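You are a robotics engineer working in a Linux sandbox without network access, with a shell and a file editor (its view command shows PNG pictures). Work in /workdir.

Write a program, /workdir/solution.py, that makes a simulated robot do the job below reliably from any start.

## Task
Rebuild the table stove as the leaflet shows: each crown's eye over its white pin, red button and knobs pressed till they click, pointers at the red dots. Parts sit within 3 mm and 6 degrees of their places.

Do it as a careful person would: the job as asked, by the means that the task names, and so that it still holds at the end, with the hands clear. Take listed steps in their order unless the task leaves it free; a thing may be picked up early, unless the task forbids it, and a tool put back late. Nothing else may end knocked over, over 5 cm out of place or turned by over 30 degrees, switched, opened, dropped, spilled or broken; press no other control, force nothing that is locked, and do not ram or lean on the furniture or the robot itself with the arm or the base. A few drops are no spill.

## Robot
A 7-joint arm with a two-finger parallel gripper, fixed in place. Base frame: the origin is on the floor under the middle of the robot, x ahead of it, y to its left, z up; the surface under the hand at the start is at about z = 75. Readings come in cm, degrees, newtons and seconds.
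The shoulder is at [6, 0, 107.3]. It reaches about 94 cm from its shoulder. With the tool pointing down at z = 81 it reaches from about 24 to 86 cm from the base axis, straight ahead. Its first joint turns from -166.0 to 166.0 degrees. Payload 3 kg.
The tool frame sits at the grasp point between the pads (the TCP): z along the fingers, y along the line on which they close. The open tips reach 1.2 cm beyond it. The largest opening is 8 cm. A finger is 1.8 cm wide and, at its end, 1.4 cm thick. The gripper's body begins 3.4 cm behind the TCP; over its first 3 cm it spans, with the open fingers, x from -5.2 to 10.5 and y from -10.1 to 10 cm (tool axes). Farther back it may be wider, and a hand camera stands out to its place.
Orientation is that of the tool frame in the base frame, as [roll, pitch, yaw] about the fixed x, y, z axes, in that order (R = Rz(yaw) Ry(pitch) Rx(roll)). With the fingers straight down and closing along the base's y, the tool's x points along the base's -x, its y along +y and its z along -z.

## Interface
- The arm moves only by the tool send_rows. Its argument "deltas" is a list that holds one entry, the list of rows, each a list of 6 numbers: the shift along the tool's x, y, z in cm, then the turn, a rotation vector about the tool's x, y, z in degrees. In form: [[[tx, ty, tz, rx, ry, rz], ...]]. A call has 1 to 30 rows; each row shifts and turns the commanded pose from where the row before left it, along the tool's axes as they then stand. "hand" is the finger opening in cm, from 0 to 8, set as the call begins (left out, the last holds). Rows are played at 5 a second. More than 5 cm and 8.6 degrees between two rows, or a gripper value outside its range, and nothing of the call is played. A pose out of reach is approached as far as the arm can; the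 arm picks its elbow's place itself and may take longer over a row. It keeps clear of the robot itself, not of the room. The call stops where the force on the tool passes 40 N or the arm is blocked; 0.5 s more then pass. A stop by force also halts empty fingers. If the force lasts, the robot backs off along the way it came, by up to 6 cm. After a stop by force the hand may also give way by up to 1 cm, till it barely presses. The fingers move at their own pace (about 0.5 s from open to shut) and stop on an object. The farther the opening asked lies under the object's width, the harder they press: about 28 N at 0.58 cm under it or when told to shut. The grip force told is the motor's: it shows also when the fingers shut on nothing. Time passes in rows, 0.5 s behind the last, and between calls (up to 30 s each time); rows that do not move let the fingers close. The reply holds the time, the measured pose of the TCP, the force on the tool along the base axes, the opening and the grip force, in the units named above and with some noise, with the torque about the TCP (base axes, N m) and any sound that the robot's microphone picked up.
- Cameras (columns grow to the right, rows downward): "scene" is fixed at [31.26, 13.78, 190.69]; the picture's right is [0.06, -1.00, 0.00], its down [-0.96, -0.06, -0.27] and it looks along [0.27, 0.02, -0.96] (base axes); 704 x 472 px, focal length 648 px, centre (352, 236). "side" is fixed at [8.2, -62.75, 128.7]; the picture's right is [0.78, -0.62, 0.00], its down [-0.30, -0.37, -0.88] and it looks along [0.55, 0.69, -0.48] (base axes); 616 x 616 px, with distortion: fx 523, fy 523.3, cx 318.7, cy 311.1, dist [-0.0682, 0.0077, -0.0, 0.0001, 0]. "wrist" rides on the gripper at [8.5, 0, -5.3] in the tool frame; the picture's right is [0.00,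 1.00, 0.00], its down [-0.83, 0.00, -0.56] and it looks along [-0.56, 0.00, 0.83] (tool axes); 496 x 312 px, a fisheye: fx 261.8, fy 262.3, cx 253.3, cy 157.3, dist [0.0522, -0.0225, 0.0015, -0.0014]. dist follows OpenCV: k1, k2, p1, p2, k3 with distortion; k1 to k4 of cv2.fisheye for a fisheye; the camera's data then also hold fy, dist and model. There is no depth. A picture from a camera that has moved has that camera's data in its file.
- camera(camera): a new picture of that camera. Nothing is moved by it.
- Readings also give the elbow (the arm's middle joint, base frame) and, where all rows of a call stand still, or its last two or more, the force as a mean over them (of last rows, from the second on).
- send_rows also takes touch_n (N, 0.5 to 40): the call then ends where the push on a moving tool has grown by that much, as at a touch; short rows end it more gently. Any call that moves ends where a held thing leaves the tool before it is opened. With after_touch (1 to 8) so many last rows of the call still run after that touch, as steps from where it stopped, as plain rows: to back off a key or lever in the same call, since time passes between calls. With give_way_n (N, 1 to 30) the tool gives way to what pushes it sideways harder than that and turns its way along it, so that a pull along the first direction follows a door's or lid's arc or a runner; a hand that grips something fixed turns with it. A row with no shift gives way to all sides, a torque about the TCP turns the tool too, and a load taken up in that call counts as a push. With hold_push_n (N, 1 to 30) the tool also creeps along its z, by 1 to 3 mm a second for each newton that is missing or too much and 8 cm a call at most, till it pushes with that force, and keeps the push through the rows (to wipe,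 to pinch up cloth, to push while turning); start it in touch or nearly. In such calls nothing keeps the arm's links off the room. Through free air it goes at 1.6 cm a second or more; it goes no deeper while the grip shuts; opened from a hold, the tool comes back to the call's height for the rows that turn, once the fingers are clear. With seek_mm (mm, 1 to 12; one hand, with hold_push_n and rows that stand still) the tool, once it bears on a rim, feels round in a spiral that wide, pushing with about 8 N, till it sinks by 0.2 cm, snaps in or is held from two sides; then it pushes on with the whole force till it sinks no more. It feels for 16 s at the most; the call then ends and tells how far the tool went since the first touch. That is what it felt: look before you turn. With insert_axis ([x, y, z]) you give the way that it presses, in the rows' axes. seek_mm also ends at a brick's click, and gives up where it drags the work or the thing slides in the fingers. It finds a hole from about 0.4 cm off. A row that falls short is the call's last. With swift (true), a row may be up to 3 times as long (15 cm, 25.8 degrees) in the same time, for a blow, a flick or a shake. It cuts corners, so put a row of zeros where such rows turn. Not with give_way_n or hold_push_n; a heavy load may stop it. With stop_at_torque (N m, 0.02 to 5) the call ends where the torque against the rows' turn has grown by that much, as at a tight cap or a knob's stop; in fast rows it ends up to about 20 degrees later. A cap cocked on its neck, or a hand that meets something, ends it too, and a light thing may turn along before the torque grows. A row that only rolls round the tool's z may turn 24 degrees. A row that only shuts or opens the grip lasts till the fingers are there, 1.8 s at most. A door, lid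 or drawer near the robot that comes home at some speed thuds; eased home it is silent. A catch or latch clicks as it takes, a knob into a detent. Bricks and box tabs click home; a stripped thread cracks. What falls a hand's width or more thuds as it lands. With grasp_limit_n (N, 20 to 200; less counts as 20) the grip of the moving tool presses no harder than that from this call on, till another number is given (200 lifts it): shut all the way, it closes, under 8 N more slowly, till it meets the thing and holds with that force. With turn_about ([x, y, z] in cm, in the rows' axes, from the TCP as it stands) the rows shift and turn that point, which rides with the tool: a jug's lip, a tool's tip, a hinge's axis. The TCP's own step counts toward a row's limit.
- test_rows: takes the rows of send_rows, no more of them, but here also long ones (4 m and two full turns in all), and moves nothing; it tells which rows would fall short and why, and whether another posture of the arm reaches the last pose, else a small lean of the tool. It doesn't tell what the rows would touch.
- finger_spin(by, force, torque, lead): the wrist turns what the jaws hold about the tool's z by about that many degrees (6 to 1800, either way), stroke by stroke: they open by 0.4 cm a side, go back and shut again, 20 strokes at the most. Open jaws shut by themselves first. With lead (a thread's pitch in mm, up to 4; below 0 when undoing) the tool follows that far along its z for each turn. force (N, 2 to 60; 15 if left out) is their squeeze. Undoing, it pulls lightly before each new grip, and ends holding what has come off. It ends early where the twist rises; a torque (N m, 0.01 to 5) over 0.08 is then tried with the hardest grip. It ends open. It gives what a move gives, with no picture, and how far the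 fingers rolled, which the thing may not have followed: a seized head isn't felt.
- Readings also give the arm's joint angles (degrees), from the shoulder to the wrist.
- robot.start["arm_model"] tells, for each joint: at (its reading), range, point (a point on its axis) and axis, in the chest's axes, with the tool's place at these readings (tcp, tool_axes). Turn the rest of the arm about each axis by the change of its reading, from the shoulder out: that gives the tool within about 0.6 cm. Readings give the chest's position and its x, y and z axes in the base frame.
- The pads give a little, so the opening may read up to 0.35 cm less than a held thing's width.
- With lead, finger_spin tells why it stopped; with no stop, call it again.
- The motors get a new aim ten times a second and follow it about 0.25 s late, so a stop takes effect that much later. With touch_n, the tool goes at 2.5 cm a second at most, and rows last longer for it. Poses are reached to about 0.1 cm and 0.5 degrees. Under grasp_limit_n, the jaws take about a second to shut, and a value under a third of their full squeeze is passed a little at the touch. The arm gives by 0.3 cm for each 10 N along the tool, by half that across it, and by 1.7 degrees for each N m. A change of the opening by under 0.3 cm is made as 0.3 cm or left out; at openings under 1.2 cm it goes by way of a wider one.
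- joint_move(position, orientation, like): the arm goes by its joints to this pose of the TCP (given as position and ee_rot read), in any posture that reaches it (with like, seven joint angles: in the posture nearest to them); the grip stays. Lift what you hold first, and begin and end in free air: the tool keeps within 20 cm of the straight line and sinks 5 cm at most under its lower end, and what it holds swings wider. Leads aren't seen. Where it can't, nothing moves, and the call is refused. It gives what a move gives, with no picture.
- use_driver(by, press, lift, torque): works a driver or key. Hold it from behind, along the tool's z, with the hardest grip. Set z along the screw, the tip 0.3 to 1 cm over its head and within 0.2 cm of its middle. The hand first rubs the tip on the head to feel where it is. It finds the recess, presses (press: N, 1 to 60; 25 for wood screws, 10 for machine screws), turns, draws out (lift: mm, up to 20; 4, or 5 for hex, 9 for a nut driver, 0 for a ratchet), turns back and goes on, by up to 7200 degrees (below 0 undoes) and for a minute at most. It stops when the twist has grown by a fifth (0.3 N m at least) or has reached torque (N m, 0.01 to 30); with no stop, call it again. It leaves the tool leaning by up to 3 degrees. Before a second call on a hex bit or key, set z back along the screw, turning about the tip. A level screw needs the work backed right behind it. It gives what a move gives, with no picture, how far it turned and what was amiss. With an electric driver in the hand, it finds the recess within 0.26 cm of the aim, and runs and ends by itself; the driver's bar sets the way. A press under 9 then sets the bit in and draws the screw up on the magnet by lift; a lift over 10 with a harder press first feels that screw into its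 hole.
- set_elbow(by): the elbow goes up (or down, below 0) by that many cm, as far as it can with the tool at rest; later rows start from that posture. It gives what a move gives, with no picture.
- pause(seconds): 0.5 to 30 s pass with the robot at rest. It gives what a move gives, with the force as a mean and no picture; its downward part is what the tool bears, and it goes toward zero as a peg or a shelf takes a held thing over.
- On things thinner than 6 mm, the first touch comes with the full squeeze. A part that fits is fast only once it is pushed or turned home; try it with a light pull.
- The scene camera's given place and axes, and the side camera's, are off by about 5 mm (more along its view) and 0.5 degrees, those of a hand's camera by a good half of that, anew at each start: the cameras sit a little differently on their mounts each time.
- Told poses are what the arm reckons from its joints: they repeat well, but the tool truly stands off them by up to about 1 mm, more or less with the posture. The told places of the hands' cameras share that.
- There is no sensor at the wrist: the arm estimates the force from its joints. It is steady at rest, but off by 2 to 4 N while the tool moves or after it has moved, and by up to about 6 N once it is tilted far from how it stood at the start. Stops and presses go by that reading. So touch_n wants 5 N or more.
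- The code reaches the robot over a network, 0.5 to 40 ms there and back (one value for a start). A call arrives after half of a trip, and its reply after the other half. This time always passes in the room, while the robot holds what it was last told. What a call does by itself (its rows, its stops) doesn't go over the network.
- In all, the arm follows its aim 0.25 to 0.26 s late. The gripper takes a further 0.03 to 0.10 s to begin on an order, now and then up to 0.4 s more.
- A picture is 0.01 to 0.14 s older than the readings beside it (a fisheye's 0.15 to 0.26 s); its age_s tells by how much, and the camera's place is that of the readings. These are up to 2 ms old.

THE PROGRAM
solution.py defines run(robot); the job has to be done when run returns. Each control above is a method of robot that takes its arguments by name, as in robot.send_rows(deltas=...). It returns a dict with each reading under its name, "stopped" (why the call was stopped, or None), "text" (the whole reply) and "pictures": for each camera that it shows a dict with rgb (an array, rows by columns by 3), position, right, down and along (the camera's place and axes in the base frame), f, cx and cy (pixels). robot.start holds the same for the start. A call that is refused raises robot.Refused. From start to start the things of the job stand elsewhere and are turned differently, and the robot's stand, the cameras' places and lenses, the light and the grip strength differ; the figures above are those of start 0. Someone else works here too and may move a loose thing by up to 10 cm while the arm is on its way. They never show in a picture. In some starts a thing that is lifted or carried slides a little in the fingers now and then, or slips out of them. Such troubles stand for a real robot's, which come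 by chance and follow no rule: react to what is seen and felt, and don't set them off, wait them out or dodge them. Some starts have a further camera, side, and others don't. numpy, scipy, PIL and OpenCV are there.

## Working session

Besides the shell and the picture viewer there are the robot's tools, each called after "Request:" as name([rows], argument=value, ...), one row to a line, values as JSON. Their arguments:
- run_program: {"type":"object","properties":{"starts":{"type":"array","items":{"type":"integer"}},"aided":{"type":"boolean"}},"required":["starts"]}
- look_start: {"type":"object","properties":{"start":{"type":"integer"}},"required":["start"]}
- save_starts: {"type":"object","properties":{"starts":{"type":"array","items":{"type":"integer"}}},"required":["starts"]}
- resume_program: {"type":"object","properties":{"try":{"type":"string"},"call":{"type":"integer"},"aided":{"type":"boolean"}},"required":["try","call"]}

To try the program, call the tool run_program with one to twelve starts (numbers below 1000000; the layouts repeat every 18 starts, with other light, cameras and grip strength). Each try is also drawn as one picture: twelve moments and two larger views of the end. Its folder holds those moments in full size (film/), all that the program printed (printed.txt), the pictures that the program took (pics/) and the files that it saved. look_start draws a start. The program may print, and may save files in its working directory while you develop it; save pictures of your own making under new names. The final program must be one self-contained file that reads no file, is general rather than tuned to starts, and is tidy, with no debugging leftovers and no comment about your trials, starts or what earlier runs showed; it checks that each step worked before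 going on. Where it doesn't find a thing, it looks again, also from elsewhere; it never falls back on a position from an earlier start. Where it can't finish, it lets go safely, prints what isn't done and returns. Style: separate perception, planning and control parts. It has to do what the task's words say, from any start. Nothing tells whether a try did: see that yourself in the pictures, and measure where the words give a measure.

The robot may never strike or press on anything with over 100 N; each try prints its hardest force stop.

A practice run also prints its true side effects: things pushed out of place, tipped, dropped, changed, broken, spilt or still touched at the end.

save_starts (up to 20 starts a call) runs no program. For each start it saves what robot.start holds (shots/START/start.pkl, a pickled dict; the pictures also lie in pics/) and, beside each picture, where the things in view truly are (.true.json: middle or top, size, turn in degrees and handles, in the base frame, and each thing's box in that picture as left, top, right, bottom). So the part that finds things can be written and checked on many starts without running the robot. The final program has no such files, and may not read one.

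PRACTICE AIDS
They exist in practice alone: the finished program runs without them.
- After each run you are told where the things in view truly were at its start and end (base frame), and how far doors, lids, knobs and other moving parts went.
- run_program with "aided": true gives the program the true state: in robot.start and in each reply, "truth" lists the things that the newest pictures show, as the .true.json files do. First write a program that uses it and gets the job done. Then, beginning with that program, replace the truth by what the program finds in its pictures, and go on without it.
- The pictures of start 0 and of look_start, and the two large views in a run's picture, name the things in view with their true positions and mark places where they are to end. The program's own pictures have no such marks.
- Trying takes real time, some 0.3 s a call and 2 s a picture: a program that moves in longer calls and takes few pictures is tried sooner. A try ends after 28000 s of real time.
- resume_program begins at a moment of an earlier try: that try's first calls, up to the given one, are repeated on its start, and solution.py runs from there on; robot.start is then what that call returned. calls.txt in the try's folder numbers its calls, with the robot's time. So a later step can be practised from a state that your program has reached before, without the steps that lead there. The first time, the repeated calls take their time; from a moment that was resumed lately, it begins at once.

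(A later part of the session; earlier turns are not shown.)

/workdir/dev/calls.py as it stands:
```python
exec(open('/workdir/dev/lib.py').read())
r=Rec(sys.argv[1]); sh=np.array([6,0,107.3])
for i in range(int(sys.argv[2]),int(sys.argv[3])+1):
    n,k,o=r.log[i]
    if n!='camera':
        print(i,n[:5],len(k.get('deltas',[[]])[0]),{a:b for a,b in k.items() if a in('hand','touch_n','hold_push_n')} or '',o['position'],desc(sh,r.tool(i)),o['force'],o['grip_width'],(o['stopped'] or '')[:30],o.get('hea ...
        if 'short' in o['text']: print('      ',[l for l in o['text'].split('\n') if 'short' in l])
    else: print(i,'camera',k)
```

Request:
run_program(starts=[126,127,128,129,130,131,132,133,134,135,136,137])

```text
start 126: the program ran to its end; ended at 693 s after 453 calls; force stops 0; side effects: none; picture: runs/065_start126/film.png
truly, at the start (base frame, cm): cream table stove middle [58.4, 20.5, 79.4], turned 176.0 degrees; steel drip ring middle [56.5, 56.0, 76.9], turned -90.0 degrees; large brass crown middle [77.4, 44.4, 77.2], turned -115.0 degrees; large black burner lid middle [68.2, 44.6, 76.9], turned -90.0 degrees; round pan support middle [73.5, 56.2, 78.5], turned -100.0 degrees; steel drip ring middle [47.6, -18.1, 76.7], turned -56.0 degrees; small brass crown middle [79.1, -5.6, 77.2], turned -124.0 degrees; small black burner lid middle [64.7, 0.9, 76.9], turned -163.0 degrees; round pan support middle [68.8, -22.4, 78.0], turned 57.0 degrees; black stove knob middle [60.5, 44.6, 77.4], turned -60.0 degrees; black stove knob middle [54.5, -4.4, 77.4], turned 69.0 degrees; red spark button middle [44.2, -4.5, 75.9], turned -118.0 degrees
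truly, at the end (base frame, cm): cream table stove middle [58.3, 20.5, 79.4], turned 175.0 degrees; steel drip ring middle [66.9, 17.2, 82.2], turned 53.0 degrees; large brass crown middle [66.7, 16.8, 83.0], turned 176.0 degrees; large black burner lid middle [66.6, 17.3, 84.1], turned -114.0 degrees; round pan support middle [49.3, 18.8, 83.1], turned -4.0 degrees; steel drip ring middle [49.4, 18.7, 81.5], turned -78.0 degrees; small brass crown middle [49.2, 18.2, 82.3], turned 176.0 degrees; small black burner lid middle [49.2, 18.8, 83.4], turned -34.0 degrees; round pan support middle [66.7, 17.4, 83.8], turned -95.0 degrees; black stove knob middle [67.7, 29.0, 82.7], turned 176.0 degrees; black stove knob middle [50.2, 30.4, 82.0], turned 175.0 degrees; red spark button middle [59.0, 29.7, 82.0], turned -34.0 degrees
#453 t693 >>> The stove is rebuilt.

start 127: the program ran to its end; ended at 1335 s after 831 calls; force stops 0; side effects: linen napkin was pushed out of place; picture: runs/065_start127/film.png
truly, at the start (base frame, cm): cream table stove middle [62.7, 21.0, 80.0], turned -90.0 degrees; steel drip ring middle [56.5, 56.0, 76.9], turned -90.0 degrees; large brass crown middle [77.4, 44.4, 77.2], turned -115.0 degrees; large black burner lid middle [68.2, 44.6, 76.9], turned -90.0 degrees; round pan support middle [73.5, 56.2, 78.5], turned -100.0 degrees; steel drip ring middle [54.5, -20.1, 76.9], turned 172.0 degrees; small brass crown middle [77.4, -2.3, 77.2], turned -65.0 degrees; small black burner lid middle [68.2, -2.6, 76.9], turned -90.0 degrees; round pan support middle [78.3, -17.0, 78.0], turned 7.0 degrees; black stove knob middle [60.5, 44.6, 77.4], turned -60.0 degrees; black stove knob middle [58.4, -10.0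, 77.4], turned 101.0 degrees; red spark button middle [55.4, -5.6, 77.1], turned -168.0 degrees; grey stove board middle [65.7, 21.0, 75.6], turned -90.0 degrees
truly, at the end (base frame, cm): cream table stove middle [62.7, 21.0, 80.0], turned -90.0 degrees; steel drip ring middle [65.0, 29.9, 82.4], turned -170.0 degrees; large brass crown middle [65.6, 29.8, 83.2], turned -90.0 degrees; large black burner lid middle [65.1, 29.8, 84.3], turned 170.0 degrees; round pan support middle [65.1, 29.8, 84.0], turned 0.0 degrees; steel drip ring middle [65.1, 12.1, 82.4], turned 149.0 degrees; small brass crown middle [65.6, 12.2, 83.2], turned -90.0 degrees; small black burner lid middle [65.1, 12.2, 84.3], turned -130.0 degrees; round pan support middle [65.1, 12.2, 84.0], turned 0.0 degrees; black stove knob middle [53.4, 29.8, 83.0], turned -90.0 degrees; black stove knob middle [53.4, 12.2, 83.0], turned -91.0 degrees; red spark button middle [53.4, 21.0, 82.6], turned -100.0 degrees
#113 t185 >>> The large crown: it slipped out of the fingers.
#368 t541 >>> The right pan support: it is no longer where it was.
#748 t1195 >>> The red button: it does not go into its seat.
#750 t1199 >>> While setting it down: it slipped out of the fingers.
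#831 t1335 >>> The stove is rebuilt.

start 128: the program ran to its end; ended at 1021 s after 658 calls; force stops 3, the hardest at 42 N; side effects: none; picture: runs/065_start128/film.png
truly, at the start (base frame, cm): cream table stove middle [67.7, 16.0, 80.0], turned -90.0 degrees; steel drip ring middle [61.5, 51.0, 76.9], turned -90.0 degrees; large brass crown middle [82.4, 39.4, 77.2], turned -115.0 degrees; large black burner lid middle [73.2, 39.6, 76.9], turned -90.0 degrees; round pan support middle [78.5, 51.2, 78.5], turned -100.0 degrees; steel drip ring middle [52.6, -18.4, 76.7], turned 143.0 degrees; small brass crown middle [81.7, -9.8, 77.2], turned 61.0 degrees; small black burner lid middle [73.2, -7.6, 76.9], turned -90.0 degrees; round pan support middle [83.8, -24.5, 78.0], turned 14.0 degrees; black stove knob middle [65.5, 39.6, 77.4], turned -60.0 degrees; black stove knob middle [65.5, -7.6, 77.4], turned -120.0 degrees; red spark button middle [63.9, -12.5, 77.1], turned 161.0 degrees; grey stove board middle [70.7, 16.0, 75.6], turned -90.0 degrees
truly, at the end (base frame, cm): cream table stove middle [67.7, 16.0, 80.0], turned -90.0 degrees; steel drip ring middle [70.0, 24.8, 82.4], turned -159.0 degrees; large brass crown middle [70.7, 24.9, 83.2], turned -90.0 degrees; large black burner lid middle [70.1, 24.8, 84.3], turned -139.0 degrees; round pan support middle [70.1, 24.8, 84.0], turned 0.0 degrees; steel drip ring middle [70.1, 7.3, 82.4], turned 109.0 degrees; small brass crown middle [70.6, 7.2, 83.2], turned -90.0 degrees; small black burner lid middle [70.2, 7.2, 84.3], turned 3.0 degrees; round pan support middle [70.1, 7.3, 84.0], turned 0.0 degrees; black stove knob middle [58.4, 24.8, 83.0], turned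 -91.0 degrees; black stove knob middle [58.4, 7.2, 83.0], turned -91.0 degrees; red spark button middle [58.4, 16.0, 82.6], turned 75.0 degrees
#658 t1021 >>> The stove is rebuilt.

start 129: the program ran to its end; ended at 698 s after 485 calls; force stops 0; side effects: none; picture: runs/065_start129/film.png
truly, at the start (base frame, cm): cream table stove middle [43.6, 52.1, 80.0], turned -45.0 degrees; steel drip ring middle [14.5, 72.5, 76.9], turned -45.0 degrees; large brass crown middle [37.5, 79.0, 77.2], turned -70.0 degrees; large black burner lid middle [30.8, 72.7, 76.9], turned -45.0 degrees; round pan support middle [26.4, 84.6, 78.5], turned -55.0 degrees; steel drip ring middle [64.6, 22.0, 76.9], turned -48.0 degrees; small brass crown middle [70.5, 46.0, 77.2], turned -20.0 degrees; small black burner lid middle [64.2, 39.3, 76.9], turned -45.0 degrees; round pan support middle [76.2, 34.9, 78.5], turned -35.0 degrees; black stove knob middle [20.8, 60.0, 77.4], turned -1.0 degrees; black stove knob middle [58.8, 33.9, 77.4], turned -75.0 degrees; red spark button middle [52.8, 20.6, 75.9], turned -23.0 degrees; grey stove board middle [45.8, 54.2, 75.6], turned -45.0 degrees
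truly, at the end (base frame, cm): cream table stove middle [43.7, 52.0, 80.0], turned -45.0 degrees; steel drip ring middle [39.0, 60.0, 82.4], turned -124.0 degrees; large brass crown middle [39.6, 60.4, 83.2], turned -45.0 degrees; large black burner lid middle [39.1, 59.9, 84.3], turned -144.0 degrees; round pan support middle [39.1, 60.0, 84.0], turned 45.0 degrees; steel drip ring middle [51.6, 47.6, 82.4], turned -44.0 degrees; small brass crown middle [52.1, 47.9, 83.2], turned -44.0 degrees; small black burner lid middle [51.7, 47.6, 84.3], turned 26.0 degrees; round pan support middle [51.7, 47.5, 84.0], turned 135.0 degrees; black stove knob middle [30.9, 51.7, 83.0], turned -45.0 degrees; black stove knob middle [43.4, 39.2, 83.0], turned -45.0 degrees; red spark button middle [37.1, 45.5, 82.6], turned -29.0 degrees
#74 t128 >>> The right drip ring: it slipped out of the fingers.
#485 t698 >>> The stove is rebuilt.

start 130: the program ran to its end; ended at 652 s after 443 calls; force stops 0; side effects: none; picture: runs/065_start130/film.png
truly, at the start (base frame, cm): cream table stove middle [63.5, 20.9, 79.4], turned 0.0 degrees; steel drip ring middle [61.5, 51.0, 76.9], turned -90.0 degrees; large brass crown middle [82.4, 39.4, 77.2], turned -115.0 degrees; large black burner lid middle [73.2, 39.6, 76.9], turned -90.0 degrees; round pan support middle [78.5, 51.2, 78.5], turned -100.0 degrees; steel drip ring middle [55.9, -26.2, 76.6], turned -34.0 degrees; small brass crown middle [82.4, -7.4, 77.2], turned -65.0 degrees; small black burner lid middle [73.2, -7.6, 76.9], turned -90.0 degrees; round pan support middle [73.7, -25.3, 78.0], turned 176.0 degrees; black stove knob middle [65.5, 39.6, 77.4], turned -60.0 degrees;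 black stove knob middle [61.5, -14.4, 77.4], turned -144.0 degrees; red spark button middle [53.2, -13.8, 75.9], turned 92.0 degrees
truly, at the end (base frame, cm): cream table stove middle [63.5, 20.9, 79.4], turned 0.0 degrees; steel drip ring middle [72.1, 23.4, 82.2], turned -167.0 degrees; large brass crown middle [54.5, 23.8, 82.3], turned 0.0 degrees; large black burner lid middle [54.5, 23.3, 83.4], turned 9.0 degrees; round pan support middle [72.1, 23.4, 83.8], turned -180.0 degrees; steel drip ring middle [54.6, 23.3, 81.5], turned 82.0 degrees; small brass crown middle [72.0, 23.8, 83.0], turned 0.0 degrees; small black burner lid middle [72.0, 23.2, 84.1], turned 13.0 degrees; round pan support middle [54.5, 23.2, 83.1], turned -180.0 degrees; black stove knob middle [72.2, 11.6, 82.7], turned 0.0 degrees; black stove knob middle [54.6, 11.6, 82.0], turned 0.0 degrees; red spark button middle [63.4, 11.6, 82.0], turned -179.0 degrees
#443 t652 >>> The stove is rebuilt.

start 131: the program ran to its end; ended at 691 s after 475 calls; force stops 0; side effects: none; picture: runs/065_start131/film.png
truly, at the start (base frame, cm): cream table stove middle [62.7, 21.0, 80.0], turned -90.0 degrees; steel drip ring middle [56.5, 56.0, 76.9], turned -90.0 degrees; large brass crown middle [77.4, 44.4, 77.2], turned -115.0 degrees; large black burner lid middle [68.2, 44.6, 76.9], turned -90.0 degrees; round pan support middle [73.5, 56.2, 78.5], turned -100.0 degrees; steel drip ring middle [55.1, -23.9, 76.6], turned 118.0 degrees; small brass crown middle [77.4, -2.3, 77.2], turned -65.0 degrees; small black burner lid middle [68.2, -2.6, 76.9], turned -90.0 degrees; round pan support middle [75.5, -17.8, 78.5], turned -60.0 degrees; black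 stove knob middle [60.5, 44.6, 77.4], turned -60.0 degrees; black stove knob middle [56.3, -8.7, 77.4], turned 156.0 degrees; red spark button middle [45.3, -8.3, 75.9], turned -177.0 degrees
truly, at the end (base frame, cm): cream table stove middle [62.7, 21.0, 80.0], turned -90.0 degrees; steel drip ring middle [65.0, 29.9, 82.4], turned -160.0 degrees; large brass crown middle [65.6, 29.8, 83.2], turned -90.0 degrees; large black burner lid middle [65.1, 29.8, 84.3], turned -167.0 degrees; round pan support middle [65.1, 29.9, 84.0], turned 0.0 degrees; steel drip ring middle [65.2, 12.1, 82.4], turned 45.0 degrees; small brass crown middle [65.7, 12.2, 83.2], turned -90.0 degrees; small black burner lid middle [65.1, 12.3, 84.3], turned -156.0 degrees; round pan support middle [65.1, 12.3, 84.0], turned -180.0 degrees; black stove knob middle [53.4, 29.8, 83.0], turned -90.0 degrees; black stove knob middle [53.4, 12.2, 83.0], turned -90.0 degrees; red spark button middle [53.4, 21.0, 82.6], turned -165.0 degrees
#147 t225 >>> The small crown: the hand met something on its way down.
#475 t691 >>> The stove is rebuilt.

start 132: the program ran to its end; ended at 1530 s after 935 calls; force stops 1, the hardest at 40 N; side effects: none; picture: runs/065_start132/film.png
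truly, at the start (base frame, cm): cream table stove middle [57.5, 10.8, 80.0], turned 92.0 degrees; steel drip ring middle [56.5, 46.0, 76.9], turned -90.0 degrees; large brass crown middle [77.4, 34.4, 77.2], turned -115.0 degrees; large black burner lid middle [68.2, 34.6, 76.9], turned -90.0 degrees; round pan support middle [73.5, 46.2, 78.5], turned -100.0 degrees; steel drip ring middle [54.1, -29.1, 76.9], turned -57.0 degrees; small brass crown middle [78.5, -15.1, 77.2], turned -2.0 degrees; small black burner lid middle [68.2, -12.6, 76.9], turned -90.0 degrees; round pan support middle [74.5, -28.9, 78.0], turned 169.0 degrees; black stove knob middle [60.5, 34.6, 77.4], turned -60.0 degrees; black stove knob middle [60.6, -14.9, 77.4], turned -31.0 degrees; red spark button middle [44.0, -15.2, 75.9], turned 120.0 degrees; grey stove board middle [65.7, 11.0, 75.6], turned -90.0 degrees
truly, at the end (base frame, cm): cream table stove middle [57.5, 10.8, 80.0], turned 92.0 degrees; steel drip ring middle [54.8, 19.5, 82.4], turned -173.0 degrees; large brass crown middle [54.8, 1.9, 83.2], turned 91.0 degrees; large black burner lid middle [55.4, 1.9, 84.3], turned 148.0 degrees; round pan support middle [54.8, 19.6, 84.0], turned 2.0 degrees; steel drip ring middle [55.4, 1.9, 82.4], turned -14.0 degrees; small brass crown middle [54.4, 19.5, 83.2], turned 92.0 degrees; small black burner lid middle [54.9, 19.6, 84.3], turned 2.0 degrees; round pan support middle [55.4, 2.0, 84.0], turned 1.0 degrees; black stove knob middle [66.6, 19.9, 83.0], turned 92.0 degrees; black stove knob middle [67.1, 2.3, 83.0], turned 92.0 degrees; red spark button middle [66.0, -18.6, 77.1], turned -54.0 degrees; yellow napkin middle [91.5, -29.6, 76.6], its own corners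 [[95.8, -40.1, 75.1], [102.8, -24.7, 75.1], [91.5, -22.0, 75.5], [99.1, -34.5, 75.5]], 29% lying open; grey stove board middle [65.7, 11.0, 75.6], turned -90.0 degrees; table stove leaflet middle [93.5, 11.0, 88.3], turned -90.0 degrees
#505 t768 >>> The red button: it does not go into its seat.
#616 t952 >>> The red button: it does not go into its seat.
#723 t1128 >>> The red button: it does not go into its seat.
#825 t1324 >>> The red button: it does not go into its seat.
#924 t1510 >>> The red button: it does not go into its seat.
#933 t1527 >>> Stopped: too many attempts have failed.
#935 t1530 >>> Not done: the red button is not on its seat.

start 133: the program ran to its end; ended at 1232 s after 779 calls; force stops 1, the hardest at 41 N; side effects: none; picture: runs/065_start133/film.png
truly, at the start (base frame, cm): cream table stove middle [55.6, 9.8, 79.5], turned -93.0 degrees; steel drip ring middle [56.5, 46.0, 76.9], turned -90.0 degrees; large brass crown middle [77.4, 34.4, 77.2], turned -115.0 degrees; large black burner lid middle [68.2, 34.6, 76.9], turned -90.0 degrees; round pan support middle [79.6, 50.6, 78.0], turned -122.0 degrees; steel drip ring middle [56.9, -25.7, 76.9], turned 89.0 degrees; small brass crown middle [77.4, -12.4, 77.2], turned -65.0 degrees; small black burner lid middle [68.2, -12.6, 76.9], turned -90.0 degrees; round pan support middle [75.3, -28.6, 78.0], turned -81.0 degrees; black stove knob middle [60.5, 34.6, 77.4], turned -60.0 degrees; black stove knob middle [49.7, -12.6, 77.4], turned 176.0 degrees; red spark button middle [47.5, -20.3, 75.9], turned 180.0 degrees; grey stove board middle [65.7, 11.0, 75.6], turned -90.0 degrees
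truly, at the end (base frame, cm): cream table stove middle [55.5, 9.8, 79.5], turned -93.0 degrees; steel drip ring middle [58.2, 18.7, 82.1], turned -173.0 degrees; large brass crown middle [58.7, 18.4, 83.0], turned -91.0 degrees; large black burner lid middle [58.0, 18.4, 84.0], turned -98.0 degrees; round pan support middle [58.0, 18.4, 83.7], turned 88.0 degrees; steel drip ring middle [57.5, 0.9, 82.1], turned 178.0 degrees; small brass crown middle [57.9, 0.8, 83.0], turned -92.0 degrees; small black burner lid middle [57.4, 0.8, 84.0], turned -18.0 degrees; round pan support middle [57.3, 0.9, 83.7], turned 177.0 degrees; black stove knob middle [46.5, 19.0, 81.9], turned -93.0 degrees; black stove knob middle [45.7, 1.4, 81.9], turned -92.0 degrees; red spark button middle [46.1, 10.2, 81.5], turned 172.0 degrees
#33 t71 >>> The left drip ring: it is no longer where it was.
#531 t879 >>> The left pan support: the arm fell short of its goal.
#779 t1232 >>> The stove is rebuilt.

start 134: the program ran to its end; ended at 733 s after 489 calls; force stops 0; side effects: none; picture: runs/065_start134/film.png
truly, at the start (base frame, cm): cream table stove middle [67.7, 16.0, 80.0], turned -90.0 degrees; steel drip ring middle [61.5, 51.0, 76.9], turned -90.0 degrees; large brass crown middle [82.4, 39.4, 77.2], turned -115.0 degrees; large black burner lid middle [73.2, 39.6, 76.9], turned -90.0 degrees; round pan support middle [78.5, 51.2, 78.5], turned -100.0 degrees; steel drip ring middle [61.5, -19.0, 76.9], turned -90.0 degrees; small brass crown middle [81.2, -12.1, 77.2], turned -117.0 degrees; small black burner lid middle [73.2, -7.6, 76.9], turned -90.0 degrees; round pan support middle [81.1, -28.0, 78.0], turned -71.0 degrees; black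 stove knob middle [65.5, 39.6, 77.4], turned -60.0 degrees; black stove knob middle [65.5, -7.6, 77.4], turned -120.0 degrees; red spark button middle [53.0, -17.9, 75.9], turned -24.0 degrees; grey stove board middle [70.7, 16.0, 75.6], turned -90.0 degrees
truly, at the end (base frame, cm): cream table stove middle [67.7, 16.0, 80.0], turned -90.0 degrees; steel drip ring middle [70.0, 24.8, 82.4], turned -160.0 degrees; large brass crown middle [70.6, 24.8, 83.2], turned -89.0 degrees; large black burner lid middle [70.1, 24.7, 84.3], turned -19.0 degrees; round pan support middle [70.2, 24.8, 84.0], turned 0.0 degrees; steel drip ring middle [70.1, 7.1, 82.4], turned -59.0 degrees; small brass crown middle [70.7, 7.1, 83.2], turned -90.0 degrees; small black burner lid middle [70.1, 7.1, 84.3], turned -43.0 degrees; round pan support middle [70.2, 7.2, 84.0], turned 90.0 degrees; black stove knob middle [58.4, 24.8, 83.0], turned -89.0 degrees; black stove knob middle [58.4, 7.2, 83.0], turned -90.0 degrees; red spark button middle [58.4, 16.0, 82.6], turned -19.0 degrees
#213 t339 >>> The large lid: it slipped out of the fingers.
#489 t733 >>> The stove is rebuilt.

start 135: the program ran to its end; ended at 639 s after 447 calls; force stops 0; side effects: none; picture: runs/065_start135/film.png
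truly, at the start (base frame, cm): cream table stove middle [62.7, 21.0, 80.0], turned -90.0 degrees; steel drip ring middle [56.5, 56.0, 76.9], turned -90.0 degrees; large brass crown middle [77.4, 44.4, 77.2], turned -115.0 degrees; large black burner lid middle [68.2, 44.6, 76.9], turned -90.0 degrees; round pan support middle [73.5, 56.2, 78.5], turned -100.0 degrees; steel drip ring middle [49.7, -15.5, 76.9], turned 30.0 degrees; small brass crown middle [77.4, -2.3, 77.2], turned -65.0 degrees; small black burner lid middle [68.2, -2.6, 76.9], turned -90.0 degrees; round pan support middle [70.9, -15.9, 78.5], turned 102.0 degrees; black stove knob middle [60.5, 44.6, 77.4], turned -60.0 degrees; black stove knob middle [60.5, -2.6, 77.4], turned -120.0 degrees; red spark button middle [55.1, -4.6, 77.1], turned 43.0 degrees; grey stove board middle [65.7, 21.0, 75.6], turned -90.0 degrees
truly, at the end (base frame, cm): cream table stove middle [62.7, 21.0, 80.0], turned -90.0 degrees; steel drip ring middle [65.0, 29.8, 82.4], turned -160.0 degrees; large brass crown middle [65.6, 29.8, 83.2], turned -90.0 degrees; large black burner lid middle [65.1, 29.8, 84.3], turned -8.0 degrees; round pan support middle [65.1, 29.8, 84.0], turned 0.0 degrees; steel drip ring middle [65.0, 12.1, 82.4], turned 52.0 degrees; small brass crown middle [65.6, 12.3, 83.2], turned -90.0 degrees; small black burner lid middle [65.0, 12.3, 84.3], turned 125.0 degrees; round pan support middle [65.1, 12.2, 84.0], turned 0.0 degrees; black stove knob middle [53.4, 29.8, 83.0], turned -91.0 degrees; black stove knob middle [53.4, 12.2, 83.0], turned -91.0 degrees; red spark button middle [53.4, 21.0, 82.6], turned 104.0 degrees
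#447 t639 >>> The stove is rebuilt.

start 136: the program ran to its end; ended at 854 s after 566 calls; force stops 0; side effects: none; picture: runs/065_start136/film.png
truly, at the start (base frame, cm): cream table stove middle [67.7, 16.0, 80.0], turned -90.0 degrees; steel drip ring middle [61.5, 51.0, 76.9], turned -90.0 degrees; large brass crown middle [82.4, 39.4, 77.2], turned -115.0 degrees; large black burner lid middle [73.2, 39.6, 76.9], turned -90.0 degrees; round pan support middle [78.5, 51.2, 78.5], turned -100.0 degrees; steel drip ring middle [53.2, -19.0, 76.8], turned 95.0 degrees; small brass crown middle [83.6, -11.1, 77.2], turned 63.0 degrees; small black burner lid middle [75.7, -9.8, 76.9], turned 15.0 degrees; round pan support middle [77.0, -27.5, 78.0], turned 101.0 degrees; black stove knob middle [65.5, 39.6, 77.4], turned -60.0 degrees; black stove knob middle [64.4, -12.0, 77.4], turned -47.0 degrees; red spark button middle [48.8, -8.1, 75.9], turned 102.0 degrees
truly, at the end (base frame, cm): cream table stove middle [67.7, 16.0, 80.0], turned -90.0 degrees; steel drip ring middle [70.1, 24.8, 82.4], turned -171.0 degrees; large brass crown middle [70.7, 24.8, 83.2], turned -90.0 degrees; large black burner lid middle [70.1, 24.8, 84.3], turned -51.0 degrees; round pan support middle [70.1, 24.8, 84.0], turned 0.0 degrees; steel drip ring middle [70.0, 7.1, 82.4], turned 74.0 degrees; small brass crown middle [70.7, 7.2, 83.2], turned -89.0 degrees; small black burner lid middle [70.2, 7.1, 84.3], turned 81.0 degrees; round pan support middle [70.1, 7.2, 84.0], turned -90.0 degrees; black stove knob middle [58.4, 24.8, 83.0], turned -89.0 degrees; black stove knob middle [58.4, 7.2, 83.0], turned -89.0 degrees; red spark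 button middle [58.4, 16.0, 82.6], turned 101.0 degrees
#174 t286 >>> The small crown: it slipped out of the fingers.
#391 t608 >>> The left knob: it can't be seated as it is held.
#566 t854 >>> The stove is rebuilt.

start 137: the program ran to its end; ended at 807 s after 530 calls; force stops 0; side effects: none; picture: runs/065_start137/film.png
truly, at the start (base frame, cm): cream table stove middle [41.7, 47.8, 79.5], turned -122.0 degrees; steel drip ring middle [14.5, 72.5, 76.9], turned -45.0 degrees; large brass crown middle [37.5, 79.0, 77.2], turned -70.0 degrees; large black burner lid middle [30.8, 72.7, 76.9], turned -45.0 degrees; round pan support middle [26.4, 84.6, 78.5], turned -55.0 degrees; steel drip ring middle [67.0, 15.8, 76.9], turned 166.0 degrees; small brass crown middle [70.5, 46.0, 77.2], turned -20.0 degrees; small black burner lid middle [64.2, 39.3, 76.9], turned -45.0 degrees; round pan support middle [84.6, 31.1, 78.0], turned 31.0 degrees; black stove knob middle [24.7, 61.9, 77.4], turned -140.0 degrees; black stove knob middle [53.6, 28.3, 77.4], turned 36.0 degrees; red spark button middle [53.0, 20.7, 75.9], turned 82.0 degrees
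truly, at the end (base frame, cm): cream table stove middle [41.7, 47.8, 79.5], turned -122.0 degrees; steel drip ring middle [48.5, 53.9, 82.3], turned 94.0 degrees; large brass crown middle [48.9, 53.6, 83.1], turned -123.0 degrees; large black burner lid middle [48.4, 53.8, 84.2], turned -161.0 degrees; round pan support middle [48.4, 53.9, 83.9], turned 58.0 degrees; steel drip ring middle [39.0, 39.0, 81.6], turned -133.0 degrees; small brass crown middle [39.5, 38.7, 82.4], turned -122.0 degrees; small black burner lid middle [39.1, 39.0, 83.5], turned -167.0 degrees; round pan support middle [39.0, 39.0, 83.2], turned -32.0 degrees; black stove knob middle [38.5, 60.1, 82.7], turned -122.0 degrees; black stove knob middle [29.1, 45.3, 82.0], turned -122.0 degrees; red spark button middle [33.8, 52.7, 82.0], turned -157.0 degrees
#197 t308 >>> The large lid: it slipped out of the fingers.
#530 t807 >>> The stove is rebuilt.
```

```bash
cd /workdir; cat > dev/f.sh <<'P'
#!/bin/bash
grep -v "  fit in\|  identify\|turn in\|is_home\|candidates\|find_snag\|swing_to\|draw_in" /workdir/runs/$1/log.txt | awk -F'[# ]' -v a=$2 -v b=$3 '$2>=a && $2<b' | cut -c1-${4:-180}
P
chmod +x dev/f.sh; dev/f.sh 065_start132 390 640; python dev/calls.py 065_start132 455 506
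```

```text
#390 t567    ! None snap [66.57, 19.88, 84.4] [-3.7, -3.5, 19.4] 1.21 
#391 t568 insert right knob True left [0.02 -0.03 0.01 | -0.1 -0.4 -0.3] head -178 lean 0 reach 55.0 bend 40 roll -164 j7 -142.2
#396 t574 sits_well right knob True 1v [-0.00 -0.02 0.05 | 0.1 -0.1 0.0] sight 1.00
#396 t574 advance ==== right knob True
#405 t586 examine red button at [ 43.9 -15.1  75.9] -> True (44.56 -14.78 75.66 yaw 34.8 lean 79.6)
#405 t586 plan_grasp red button NONE
#405 t586 plan_grasp red button cost 18.1 [1.11 0.00 0.38 | 0.0 78.0 0.0] head 33 lean 10 reach 36.7 bend 22 roll -72
#411 t594   refit score 0.80 marks 1.00 change [0.04 -0.02 0.00 | -0.7 -0.1 -0.1]
#415 t601 plan_set_down (45.27 -19.00 75.95 yaw -90.0 lean 30.0) head -90 lean 48 reach 48.0 bend 64 roll 20
#422 t616 advance ==== red button False
#433 t629 examine red button at [ 45.3 -19.1  75.9] -> True (45.00 -19.73 75.14 yaw 173.6 lean 0.0)
#433 t629 plan_grasp red button cost 0.2 [0.25 0.00 1.77 | 0.0 12.0 0.0] head -26 lean 12 reach 40.5 bend 30 roll -0
#439 t638   refit score 0.77 marks 1.00 change [-0.01 0.00 0.03 | 0.1 0.0 0.0]
#446 t647 find_in_hand score 0.98 change [0.05 -0.05 0.07 | 0.4 -0.9 -0.1] width 1.71
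#451 t655 find_in_hand score 0.88 change [0.04 0.07 0.06 | -0.5 -1.4 0.1] width 1.71
#455 t658 find_in_hand score 0.91 change [0.07 -0.02 -0.04 | 0.2 -1.7 0.0] width 1.71
#459 t662    ! stopped in row 5: the force on the tool changed by as much a None [66.75, 11.09, 84.55] [-1.1, 0.3, 1.7] 1.71 
#460 t664    ! stopped in row 4: the force on the tool changed by as much a None [66.75, 11.09, 84.55] [-1.2, 1.0, 2.6] 1.71 
#462 t681 insert red button False left [0.16 0.30 -0.90 | 0.2 0.0 -0.1] head 102 lean 8 reach 52.8 bend 38 roll -80 j7 -60.3
#467 t685 find_in_hand score 0.89 change [-0.24 -0.01 0.28 | 0.1 4.4 0.0] width 1.71
#471 t688 find_in_hand score 0.86 change [-0.01 -0.01 0.04 | 0.1 0.4 -0.0] width 1.71
#475 t693    ! stopped in row 4: the force on the tool changed by as much a None [66.7, 11.28, 84.28] [-1.0, -1.3, 1.3] 1.71 
#476 t694    ! stopped in row 4: the force on the tool changed by as much a None [66.7, 11.28, 84.28] [-1.2, -1.8, 2.3] 1.71 
#478 t712 insert red button False left [0.46 0.25 -0.98 | -0.0 0.2 0.2] head 101 lean 13 reach 53.1 bend 39 roll -73 j7 -57.1
#483 t715 find_in_hand score 0.92 change [-0.03 -0.01 0.20 | -0.0 0.7 -0.1] width 1.67
#487 t720    ! stopped in row 4: the force on the tool changed by as much a None [66.71, 11.28, 84.07] [-1.0, 0.6, 1.9] 1.67 
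#488 t721    ! stopped in row 5: the force on the tool changed by as much a None [66.7, 11.29, 84.07] [-1.0, 0.5, 1.8] 1.67 
#490 t739 insert red button False left [0.61 0.04 -1.13 | 0.4 -0.0 -0.5] head 102 lean 14 reach 53.2 bend 39 roll -73 j7 -58.0
#495 t742 find_in_hand score 0.94 change [0.01 0.00 0.02 | 0.1 -0.1 0.1] width 1.67
#499 t747    ! stopped in row 5: the force on the tool changed by as much a None [66.77, 11.31, 84.06] [-1.6, 2.3, 2.0] 1.67 
#500 t748    ! stopped in row 5: the force on the tool changed by as much a None [66.77, 11.31, 84.06] [-1.2, 2.3, 2.1] 1.67 
#502 t766 insert red button False left [0.21 -0.04 -1.18 | 0.3 0.2 -0.1] head 102 lean 14 reach 53.4 bend 39 roll -72 j7 -58.0
#505 t768 >>> The red button: it does not go into its seat.
#506 t769 plan_set_down (66.22 -18.58 76.70 yaw 60.0 lean 0.0) head 60 lean 13 reach 56.4 bend 40 roll -59
#526 t797 examine red button at [ 66.3 -18.5  77.1] -> True (66.17 -18.64 76.31 yaw -80.9 lean 0.0)
#537 t812 sits_well right knob True 3v [0.02 -0.01 -0.01 | -0.2 -0.3 -0.3] sight 0.89
#537 t812 sits_well left knob True 3v [0.00 0.00 0.00 | 0.0 -0.1 0.3] sight 1.00
#537 t812 sits_well right pan support True 3v [0.09 0.07 0.06 | 0.0 0.1 -0.0] sight 0.95
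#537 t812 sits_well left pan support True 3v [0.08 -0.00 0.05 | -0.1 -0.0 -0.3] sight 0.95
#537 t812 sits_well small lid False 3v [0.08 -0.00 -0.06 | -1.7 0.6 0.0] sight 1.00
#546 t828 sits_well small lid True 3v [0.08 -0.08 -0.05 | -0.9 -1.5 0.0] sight 1.00
#546 t828 sits_well large lid True 3v [-0.00 -0.08 0.00 | -0.9 1.2 0.0] sight 1.00
#546 t828 sits_well small crown True 3v [0.04 -0.21 0.22 | -2.5 2.6 0.5] sight 0.59
#546 t828 sits_well large crown True 3v [0.02 0.03 0.29 | 0.1 -0.1 0.4] sight 0.57
#546 t828 sits_well right drip ring True 3v [0.02 -0.03 -0.12 | 0.2 -0.1 0.0] sight 0.78
#546 t828 sits_well left drip ring True 3v [0.01 -0.00 -0.09 | -0.2 -0.1 -0.2] sight 0.73
#546 t828 inspect ==== ['red button']
#546 t828 plan_grasp red button cost 0.0 [0.00 0.00 1.70 | 0.0 0.0 0.0] head -81 lean 0 reach 54.9 bend 33 roll 64
#551 t841   refit score 0.89 marks 1.00 change [-0.02 -0.01 0.04 | -0.1 0.1 -0.0]
#558 t850 find_in_hand score 0.92 change [0.19 -0.02 -0.23 | 0.2 -2.5 0.0] width 1.64
#561 t856 find_in_hand score 0.93 change [0.03 0.00 0.03 | -0.1 -2.0 -0.0] width 1.64
#565 t858 find_in_hand score 0.85 change [-0.04 -0.00 -0.02 | 0.1 2.2 -0.0] width 1.64
#569 t861 find_in_hand score 0.86 change [-0.03 -0.01 0.03 | 0.1 0.9 0.0] width 1.64
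#573 t866    ! stopped in row 6: the force on the tool changed by as much a None [66.65, 11.08, 84.64] [-0.5, -1.0, 1.6] 1.64 
#574 t868    ! stopped in row 5: the force on the tool changed by as much a None [66.64, 11.08, 84.64] [-0.7, -0.7, 0.4] 1.64 
#576 t885 insert red button False left [-0.31 -0.15 -1.10 | -0.2 0.2 0.2] head 1 lean 1 reach 52.8 bend 37 roll 9 j7 11.8
#581 t889 find_in_hand score 0.87 change [-0.29 -0.01 0.06 | 0.2 12.4 0.1] width 1.61
#585 t892 find_in_hand score 0.83 change [0.01 0.02 -0.01 | -0.4 0.2 -0.2] width 1.61
#589 t897    ! stopped in row 6: the force on the tool changed by as much a None [66.94, 11.06, 84.69] [-1.7, 0.6, 2.1] 1.61 
#590 t898    ! stopped in row 5: the force on the tool changed by as much a None [66.95, 11.06, 84.69] [-0.1, 1.0, 1.1] 1.61 
#591 t907    ! stopped in row 3: it sank and bears again, or is held from t None [66.56, 11.31, 84.71] [-0.8, 0.5, 3.6] 1.61 
#591 t907 insert red button False left [0.60 0.25 -1.12 | -0.1 0.0 0.2] head 2 lean 11 reach 57.0 bend 55 roll 7 j7 9.9
#596 t911 find_in_hand score 0.87 change [-0.04 0.00 0.05 | -0.0 0.3 -0.0] width 1.61
#600 t915    ! stopped in row 5: the force on the tool changed by as much a None [67.01, 11.04, 84.65] [-2.2, 0.4, 2.4] 1.61 
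#601 t917    ! stopped in row 5: the force on the tool changed by as much a None [67.01, 11.04, 84.65] [-1.7, 0.6, 2.4] 1.61 
#602 t924 insert red button False left [0.65 0.94 -0.93 | -0.0 0.0 0.1] head 2 lean 12 reach 57.2 bend 55 roll 8 j7 10.3
#607 t927 find_in_hand score 0.89 change [-0.03 -0.02 0.02 | 0.1 0.2 -0.0] width 1.61
#611 t932    ! stopped in row 4: the force on the tool changed by as much a None [67.03, 11.07, 84.65] [-1.5, 0.4, 4.0] 1.61 
#612 t933    ! stopped in row 5: the force on the tool changed by as much a None [67.03, 11.07, 84.65] [-1.6, 0.6, 3.7] 1.61 
#614 t951 insert red button False left [0.30 -0.18 -1.22 | -0.2 -0.7 0.8] head 1 lean 11 reach 57.3 bend 55 roll 7 j7 9.8
#616 t952 >>> The red button: it does not go into its seat.
#617 t954 plan_set_down (66.02 -18.59 76.20 yaw 45.0 lean 0.0) head 45 lean 12 reach 57.0 bend 43 roll -49
#621 t963    ! stopped in row 16: the force on the tool changed by as much  None [66.17, -18.51, 78.22] [-0.3, 0.9, 3.2] 1.61 
#636 t980 examine red button at [ 66.  -18.6  77.1] -> True (65.87 -18.87 76.31 yaw -135.8 lean 0.0)
455 camera {'camera': 'wrist'}
456 send_ 1  [66.77, 11.15, 84.7] head 101 lean 8 reach 53.2 bend 39 swiv 9 roll -79 [-2.5, -0.1, 1.8] 1.71   
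457 send_ 1  [66.77, 11.09, 84.71] head 102 lean 8 reach 53.1 bend 39 swiv 8 roll -81 [-0.9, -0.6, 0.5] 1.71   
458 send_ 3  [66.77, 11.09, 84.71] head 102 lean 8 reach 53.1 bend 39 swiv 8 roll -81 [-0.8, -0.7, 0.4] 1.71   
459 send_ 16 {'touch_n': 6.0} [66.75, 11.09, 84.55] head 102 lean 8 reach 53.1 bend 39 swiv 8 roll -81 [-1.1, 0.3, 1.7] 1.71 stopped in row 5: the force on  
460 send_ 14 {'touch_n': 7.0} [66.75, 11.09, 84.55] head 102 lean 8 reach 53.1 bend 39 swiv 8 roll -81 [-1.2, 1.0, 2.6] 1.71 stopped in row 4: the force on  
461 send_ 3 {'hold_push_n': 10.0} [66.53, 10.96, 84.28] head 102 lean 8 reach 52.7 bend 37 swiv 9 roll -80 [-1.7, -3.1, 8.8] 1.71   
462 send_ 1  [66.48, 11.03, 84.28] head 102 lean 8 reach 52.8 bend 38 swiv 9 roll -80 [-0.4, -2.7, 5.7] 1.71   
463 send_ 3 {'touch_n': 12.0} [66.47, 11.2, 85.19] head 102 lean 8 reach 52.8 bend 39 swiv 8 roll -80 [-2.3, 1.7, -1.2] 1.71   
464 send_ 1  [66.71, 11.07, 85.07] head 101 lean 8 reach 53.2 bend 40 swiv 8 roll -80 [-0.5, 1.4, 0.3] 1.71   
465 send_ 1  [66.8, 11.19, 85.09] head 102 lean 8 reach 53.0 bend 39 swiv 9 roll -80 [0.1, 1.1, -0.3] 1.71   
466 send_ 3  [66.79, 11.17, 85.07] head 102 lean 8 reach 53.1 bend 39 swiv 8 roll -80 [0.1, 1.0, -0.4] 1.71   
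467 camera {'camera': 'wrist'}
468 send_ 1  [66.73, 11.37, 84.67] head 101 lean 13 reach 53.3 bend 40 swiv 13 roll -73 [-0.6, 1.3, 2.5] 1.71   
469 send_ 1  [66.71, 11.38, 84.76] head 101 lean 13 reach 53.4 bend 41 swiv 13 roll -74 [-1.5, 0.4, 2.3] 1.71   
470 send_ 3  [66.71, 11.38, 84.76] head 101 lean 13 reach 53.4 bend 41 swiv 13 roll -74 [-1.4, 0.4, 2.4] 1.71   
471 camera {'camera': 'wrist'}
472 send_ 1  [66.79, 11.41, 84.34] head 101 lean 13 reach 53.4 bend 40 swiv 13 roll -73 [-2.4, -0.4, 1.6] 1.71   
473 send_ 1  [66.73, 11.29, 84.33] head 102 lean 13 reach 53.2 bend 39 swiv 14 roll -73 [-0.9, -0.6, 1.4] 1.71   
474 send_ 3  [66.73, 11.29, 84.33] head 102 lean 13 reach 53.2 bend 39 swiv 14 roll -73 [-0.9, -0.7, 1.5] 1.71   
475 send_ 16 {'touch_n': 6.0} [66.7, 11.28, 84.28] head 102 lean 13 reach 53.2 bend 39 swiv 14 roll -73 [-1.0, -1.3, 1.3] 1.71 stopped in row 4: the force on  
476 send_ 15 {'touch_n': 7.0} [66.7, 11.28, 84.28] head 102 lean 13 reach 53.2 bend 39 swiv 14 roll -73 [-1.2, -1.8, 2.3] 1.71 stopped in row 4: the force on  
477 send_ 3 {'hold_push_n': 10.0} [66.59, 11.02, 84.09] head 101 lean 13 reach 53.2 bend 39 swiv 14 roll -72 [1.4, 0.3, 7.2] 1.67   
478 send_ 1  [66.54, 11.05, 84.06] head 101 lean 13 reach 53.1 bend 39 swiv 14 roll -73 [2.4, 0.5, 6.0] 1.67   
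479 send_ 3 {'touch_n': 12.0} [66.46, 10.96, 84.87] head 102 lean 13 reach 53.0 bend 40 swiv 14 roll -73 [-0.8, -0.6, 0.0] 1.67   
480 send_ 1  [66.8, 11.29, 84.79] head 102 lean 13 reach 53.3 bend 40 swiv 14 roll -73 [-2.5, -0.2, 1.3] 1.67   
481 send_ 1  [66.71, 11.38, 84.67] head 101 lean 13 reach 53.4 bend 40 swiv 13 roll -74 [-1.5, -0.3, 0.5] 1.67   
482 send_ 3  [66.71, 11.37, 84.67] head 101 lean 13 reach 53.4 bend 40 swiv 13 roll -74 [-1.5, -0.2, 0.6] 1.67   
483 camera {'camera': 'wrist'}
484 send_ 1  [66.81, 11.32, 84.12] head 101 lean 14 reach 53.5 bend 40 swiv 14 roll -72 [-0.5, 0.6, 0.3] 1.67   
485 send_ 1  [66.71, 11.27, 84.13] head 102 lean 14 reach 53.2 bend 39 swiv 15 roll -72 [-2.0, 0.6, 1.7] 1.67   
486 send_ 3  [66.71, 11.3, 84.11] head 102 lean 14 reach 53.2 bend 39 swiv 15 roll -72 [-2.1, 0.6, 1.7] 1.67   
487 send_ 15 {'touch_n': 6.0} [66.71, 11.28, 84.07] head 102 lean 14 reach 53.2 bend 39 swiv 15 roll -72 [-1.0, 0.6, 1.9] 1.67 stopped in row 4: the force on  
488 send_ 15 {'touch_n': 7.0} [66.7, 11.29, 84.07] head 102 lean 14 reach 53.2 bend 39 swiv 15 roll -72 [-1.0, 0.5, 1.8] 1.67 stopped in row 5: the force on  
489 send_ 3 {'hold_push_n': 10.0} [66.82, 11.0, 84.06] head 103 lean 14 reach 53.1 bend 39 swiv 15 roll -73 [0.3, 4.5, 9.3] 1.67   
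490 send_ 1  [66.78, 10.98, 84.06] head 102 lean 14 reach 53.2 bend 39 swiv 15 roll -73 [-0.1, 3.6, 6.5] 1.67   
491 send_ 3 {'touch_n': 12.0} [66.66, 10.86, 84.97] head 102 lean 14 reach 53.1 bend 40 swiv 14 roll -73 [-2.0, 1.4, 0.1] 1.67   
492 send_ 1  [66.76, 11.39, 84.45] head 102 lean 14 reach 53.4 bend 40 swiv 14 roll -72 [-1.1, 1.4, 1.7] 1.67   
493 send_ 1  [66.79, 11.28, 84.54] head 102 lean 14 reach 53.4 bend 40 swiv 14 roll -72 [-0.8, 1.6, 1.4] 1.67   
494 send_ 3  [66.79, 11.29, 84.54] head 102 lean 14 reach 53.4 bend 40 swiv 14 roll -72 [-0.7, 1.5, 1.5] 1.67   
495 camera {'camera': 'wrist'}
496 send_ 1  [66.73, 11.28, 84.13] head 102 lean 13 reach 53.5 bend 40 swiv 14 roll -73 [-1.0, 2.6, 1.0] 1.67   
497 send_ 1  [66.78, 11.33, 84.1] head 102 lean 14 reach 53.4 bend 40 swiv 15 roll -72 [-1.4, 2.7, 0.9] 1.67   
498 send_ 3  [66.78, 11.32, 84.11] head 102 lean 14 reach 53.4 bend 40 swiv 15 roll -72 [-1.4, 2.7, 0.9] 1.67   
499 send_ 15 {'touch_n': 6.0} [66.77, 11.31, 84.06] head 102 lean 14 reach 53.4 bend 40 swiv 15 roll -72 [-1.6, 2.3, 2.0] 1.67 stopped in row 5: the force on  
500 send_ 15 {'touch_n': 7.0} [66.77, 11.31, 84.06] head 102 lean 14 reach 53.4 bend 40 swiv 15 roll -72 [-1.2, 2.3, 2.1] 1.67 stopped in row 5: the force on  
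501 send_ 3 {'hold_push_n': 10.0} [66.79, 11.48, 83.98] head 101 lean 14 reach 53.4 bend 40 swiv 15 roll -71 [-3.2, 0.7, 9.7] 1.71   
502 send_ 1  [66.78, 11.38, 84.01] head 102 lean 14 reach 53.4 bend 39 swiv 15 roll -72 [-2.1, 1.5, 6.8] 1.71   
503 send_ 3 {'touch_n': 12.0} [66.81, 11.32, 84.92] head 102 lean 14 reach 53.3 bend 40 swiv 14 roll -72 [-2.4, 1.2, -0.5] 1.71   
504 send_ 1  [66.83, 11.33, 84.63] head 102 lean 13 reach 53.4 bend 40 swiv 14 roll -73 [-2.6, 0.7, 2.7] 1.71   
505 send_ 1  [66.75, 11.3, 84.42] head 102 lean 13 reach 53.5 bend 40 swiv 14 roll -73 [-0.9, 1.3, 2.2] 1.71   
506 send_ 3  [66.68, 11.31, 86.97] head 102 lean 13 reach 53.3 bend 43 swiv 13 roll -74 [-1.4, 1.0, -0.3] 1.71   
```

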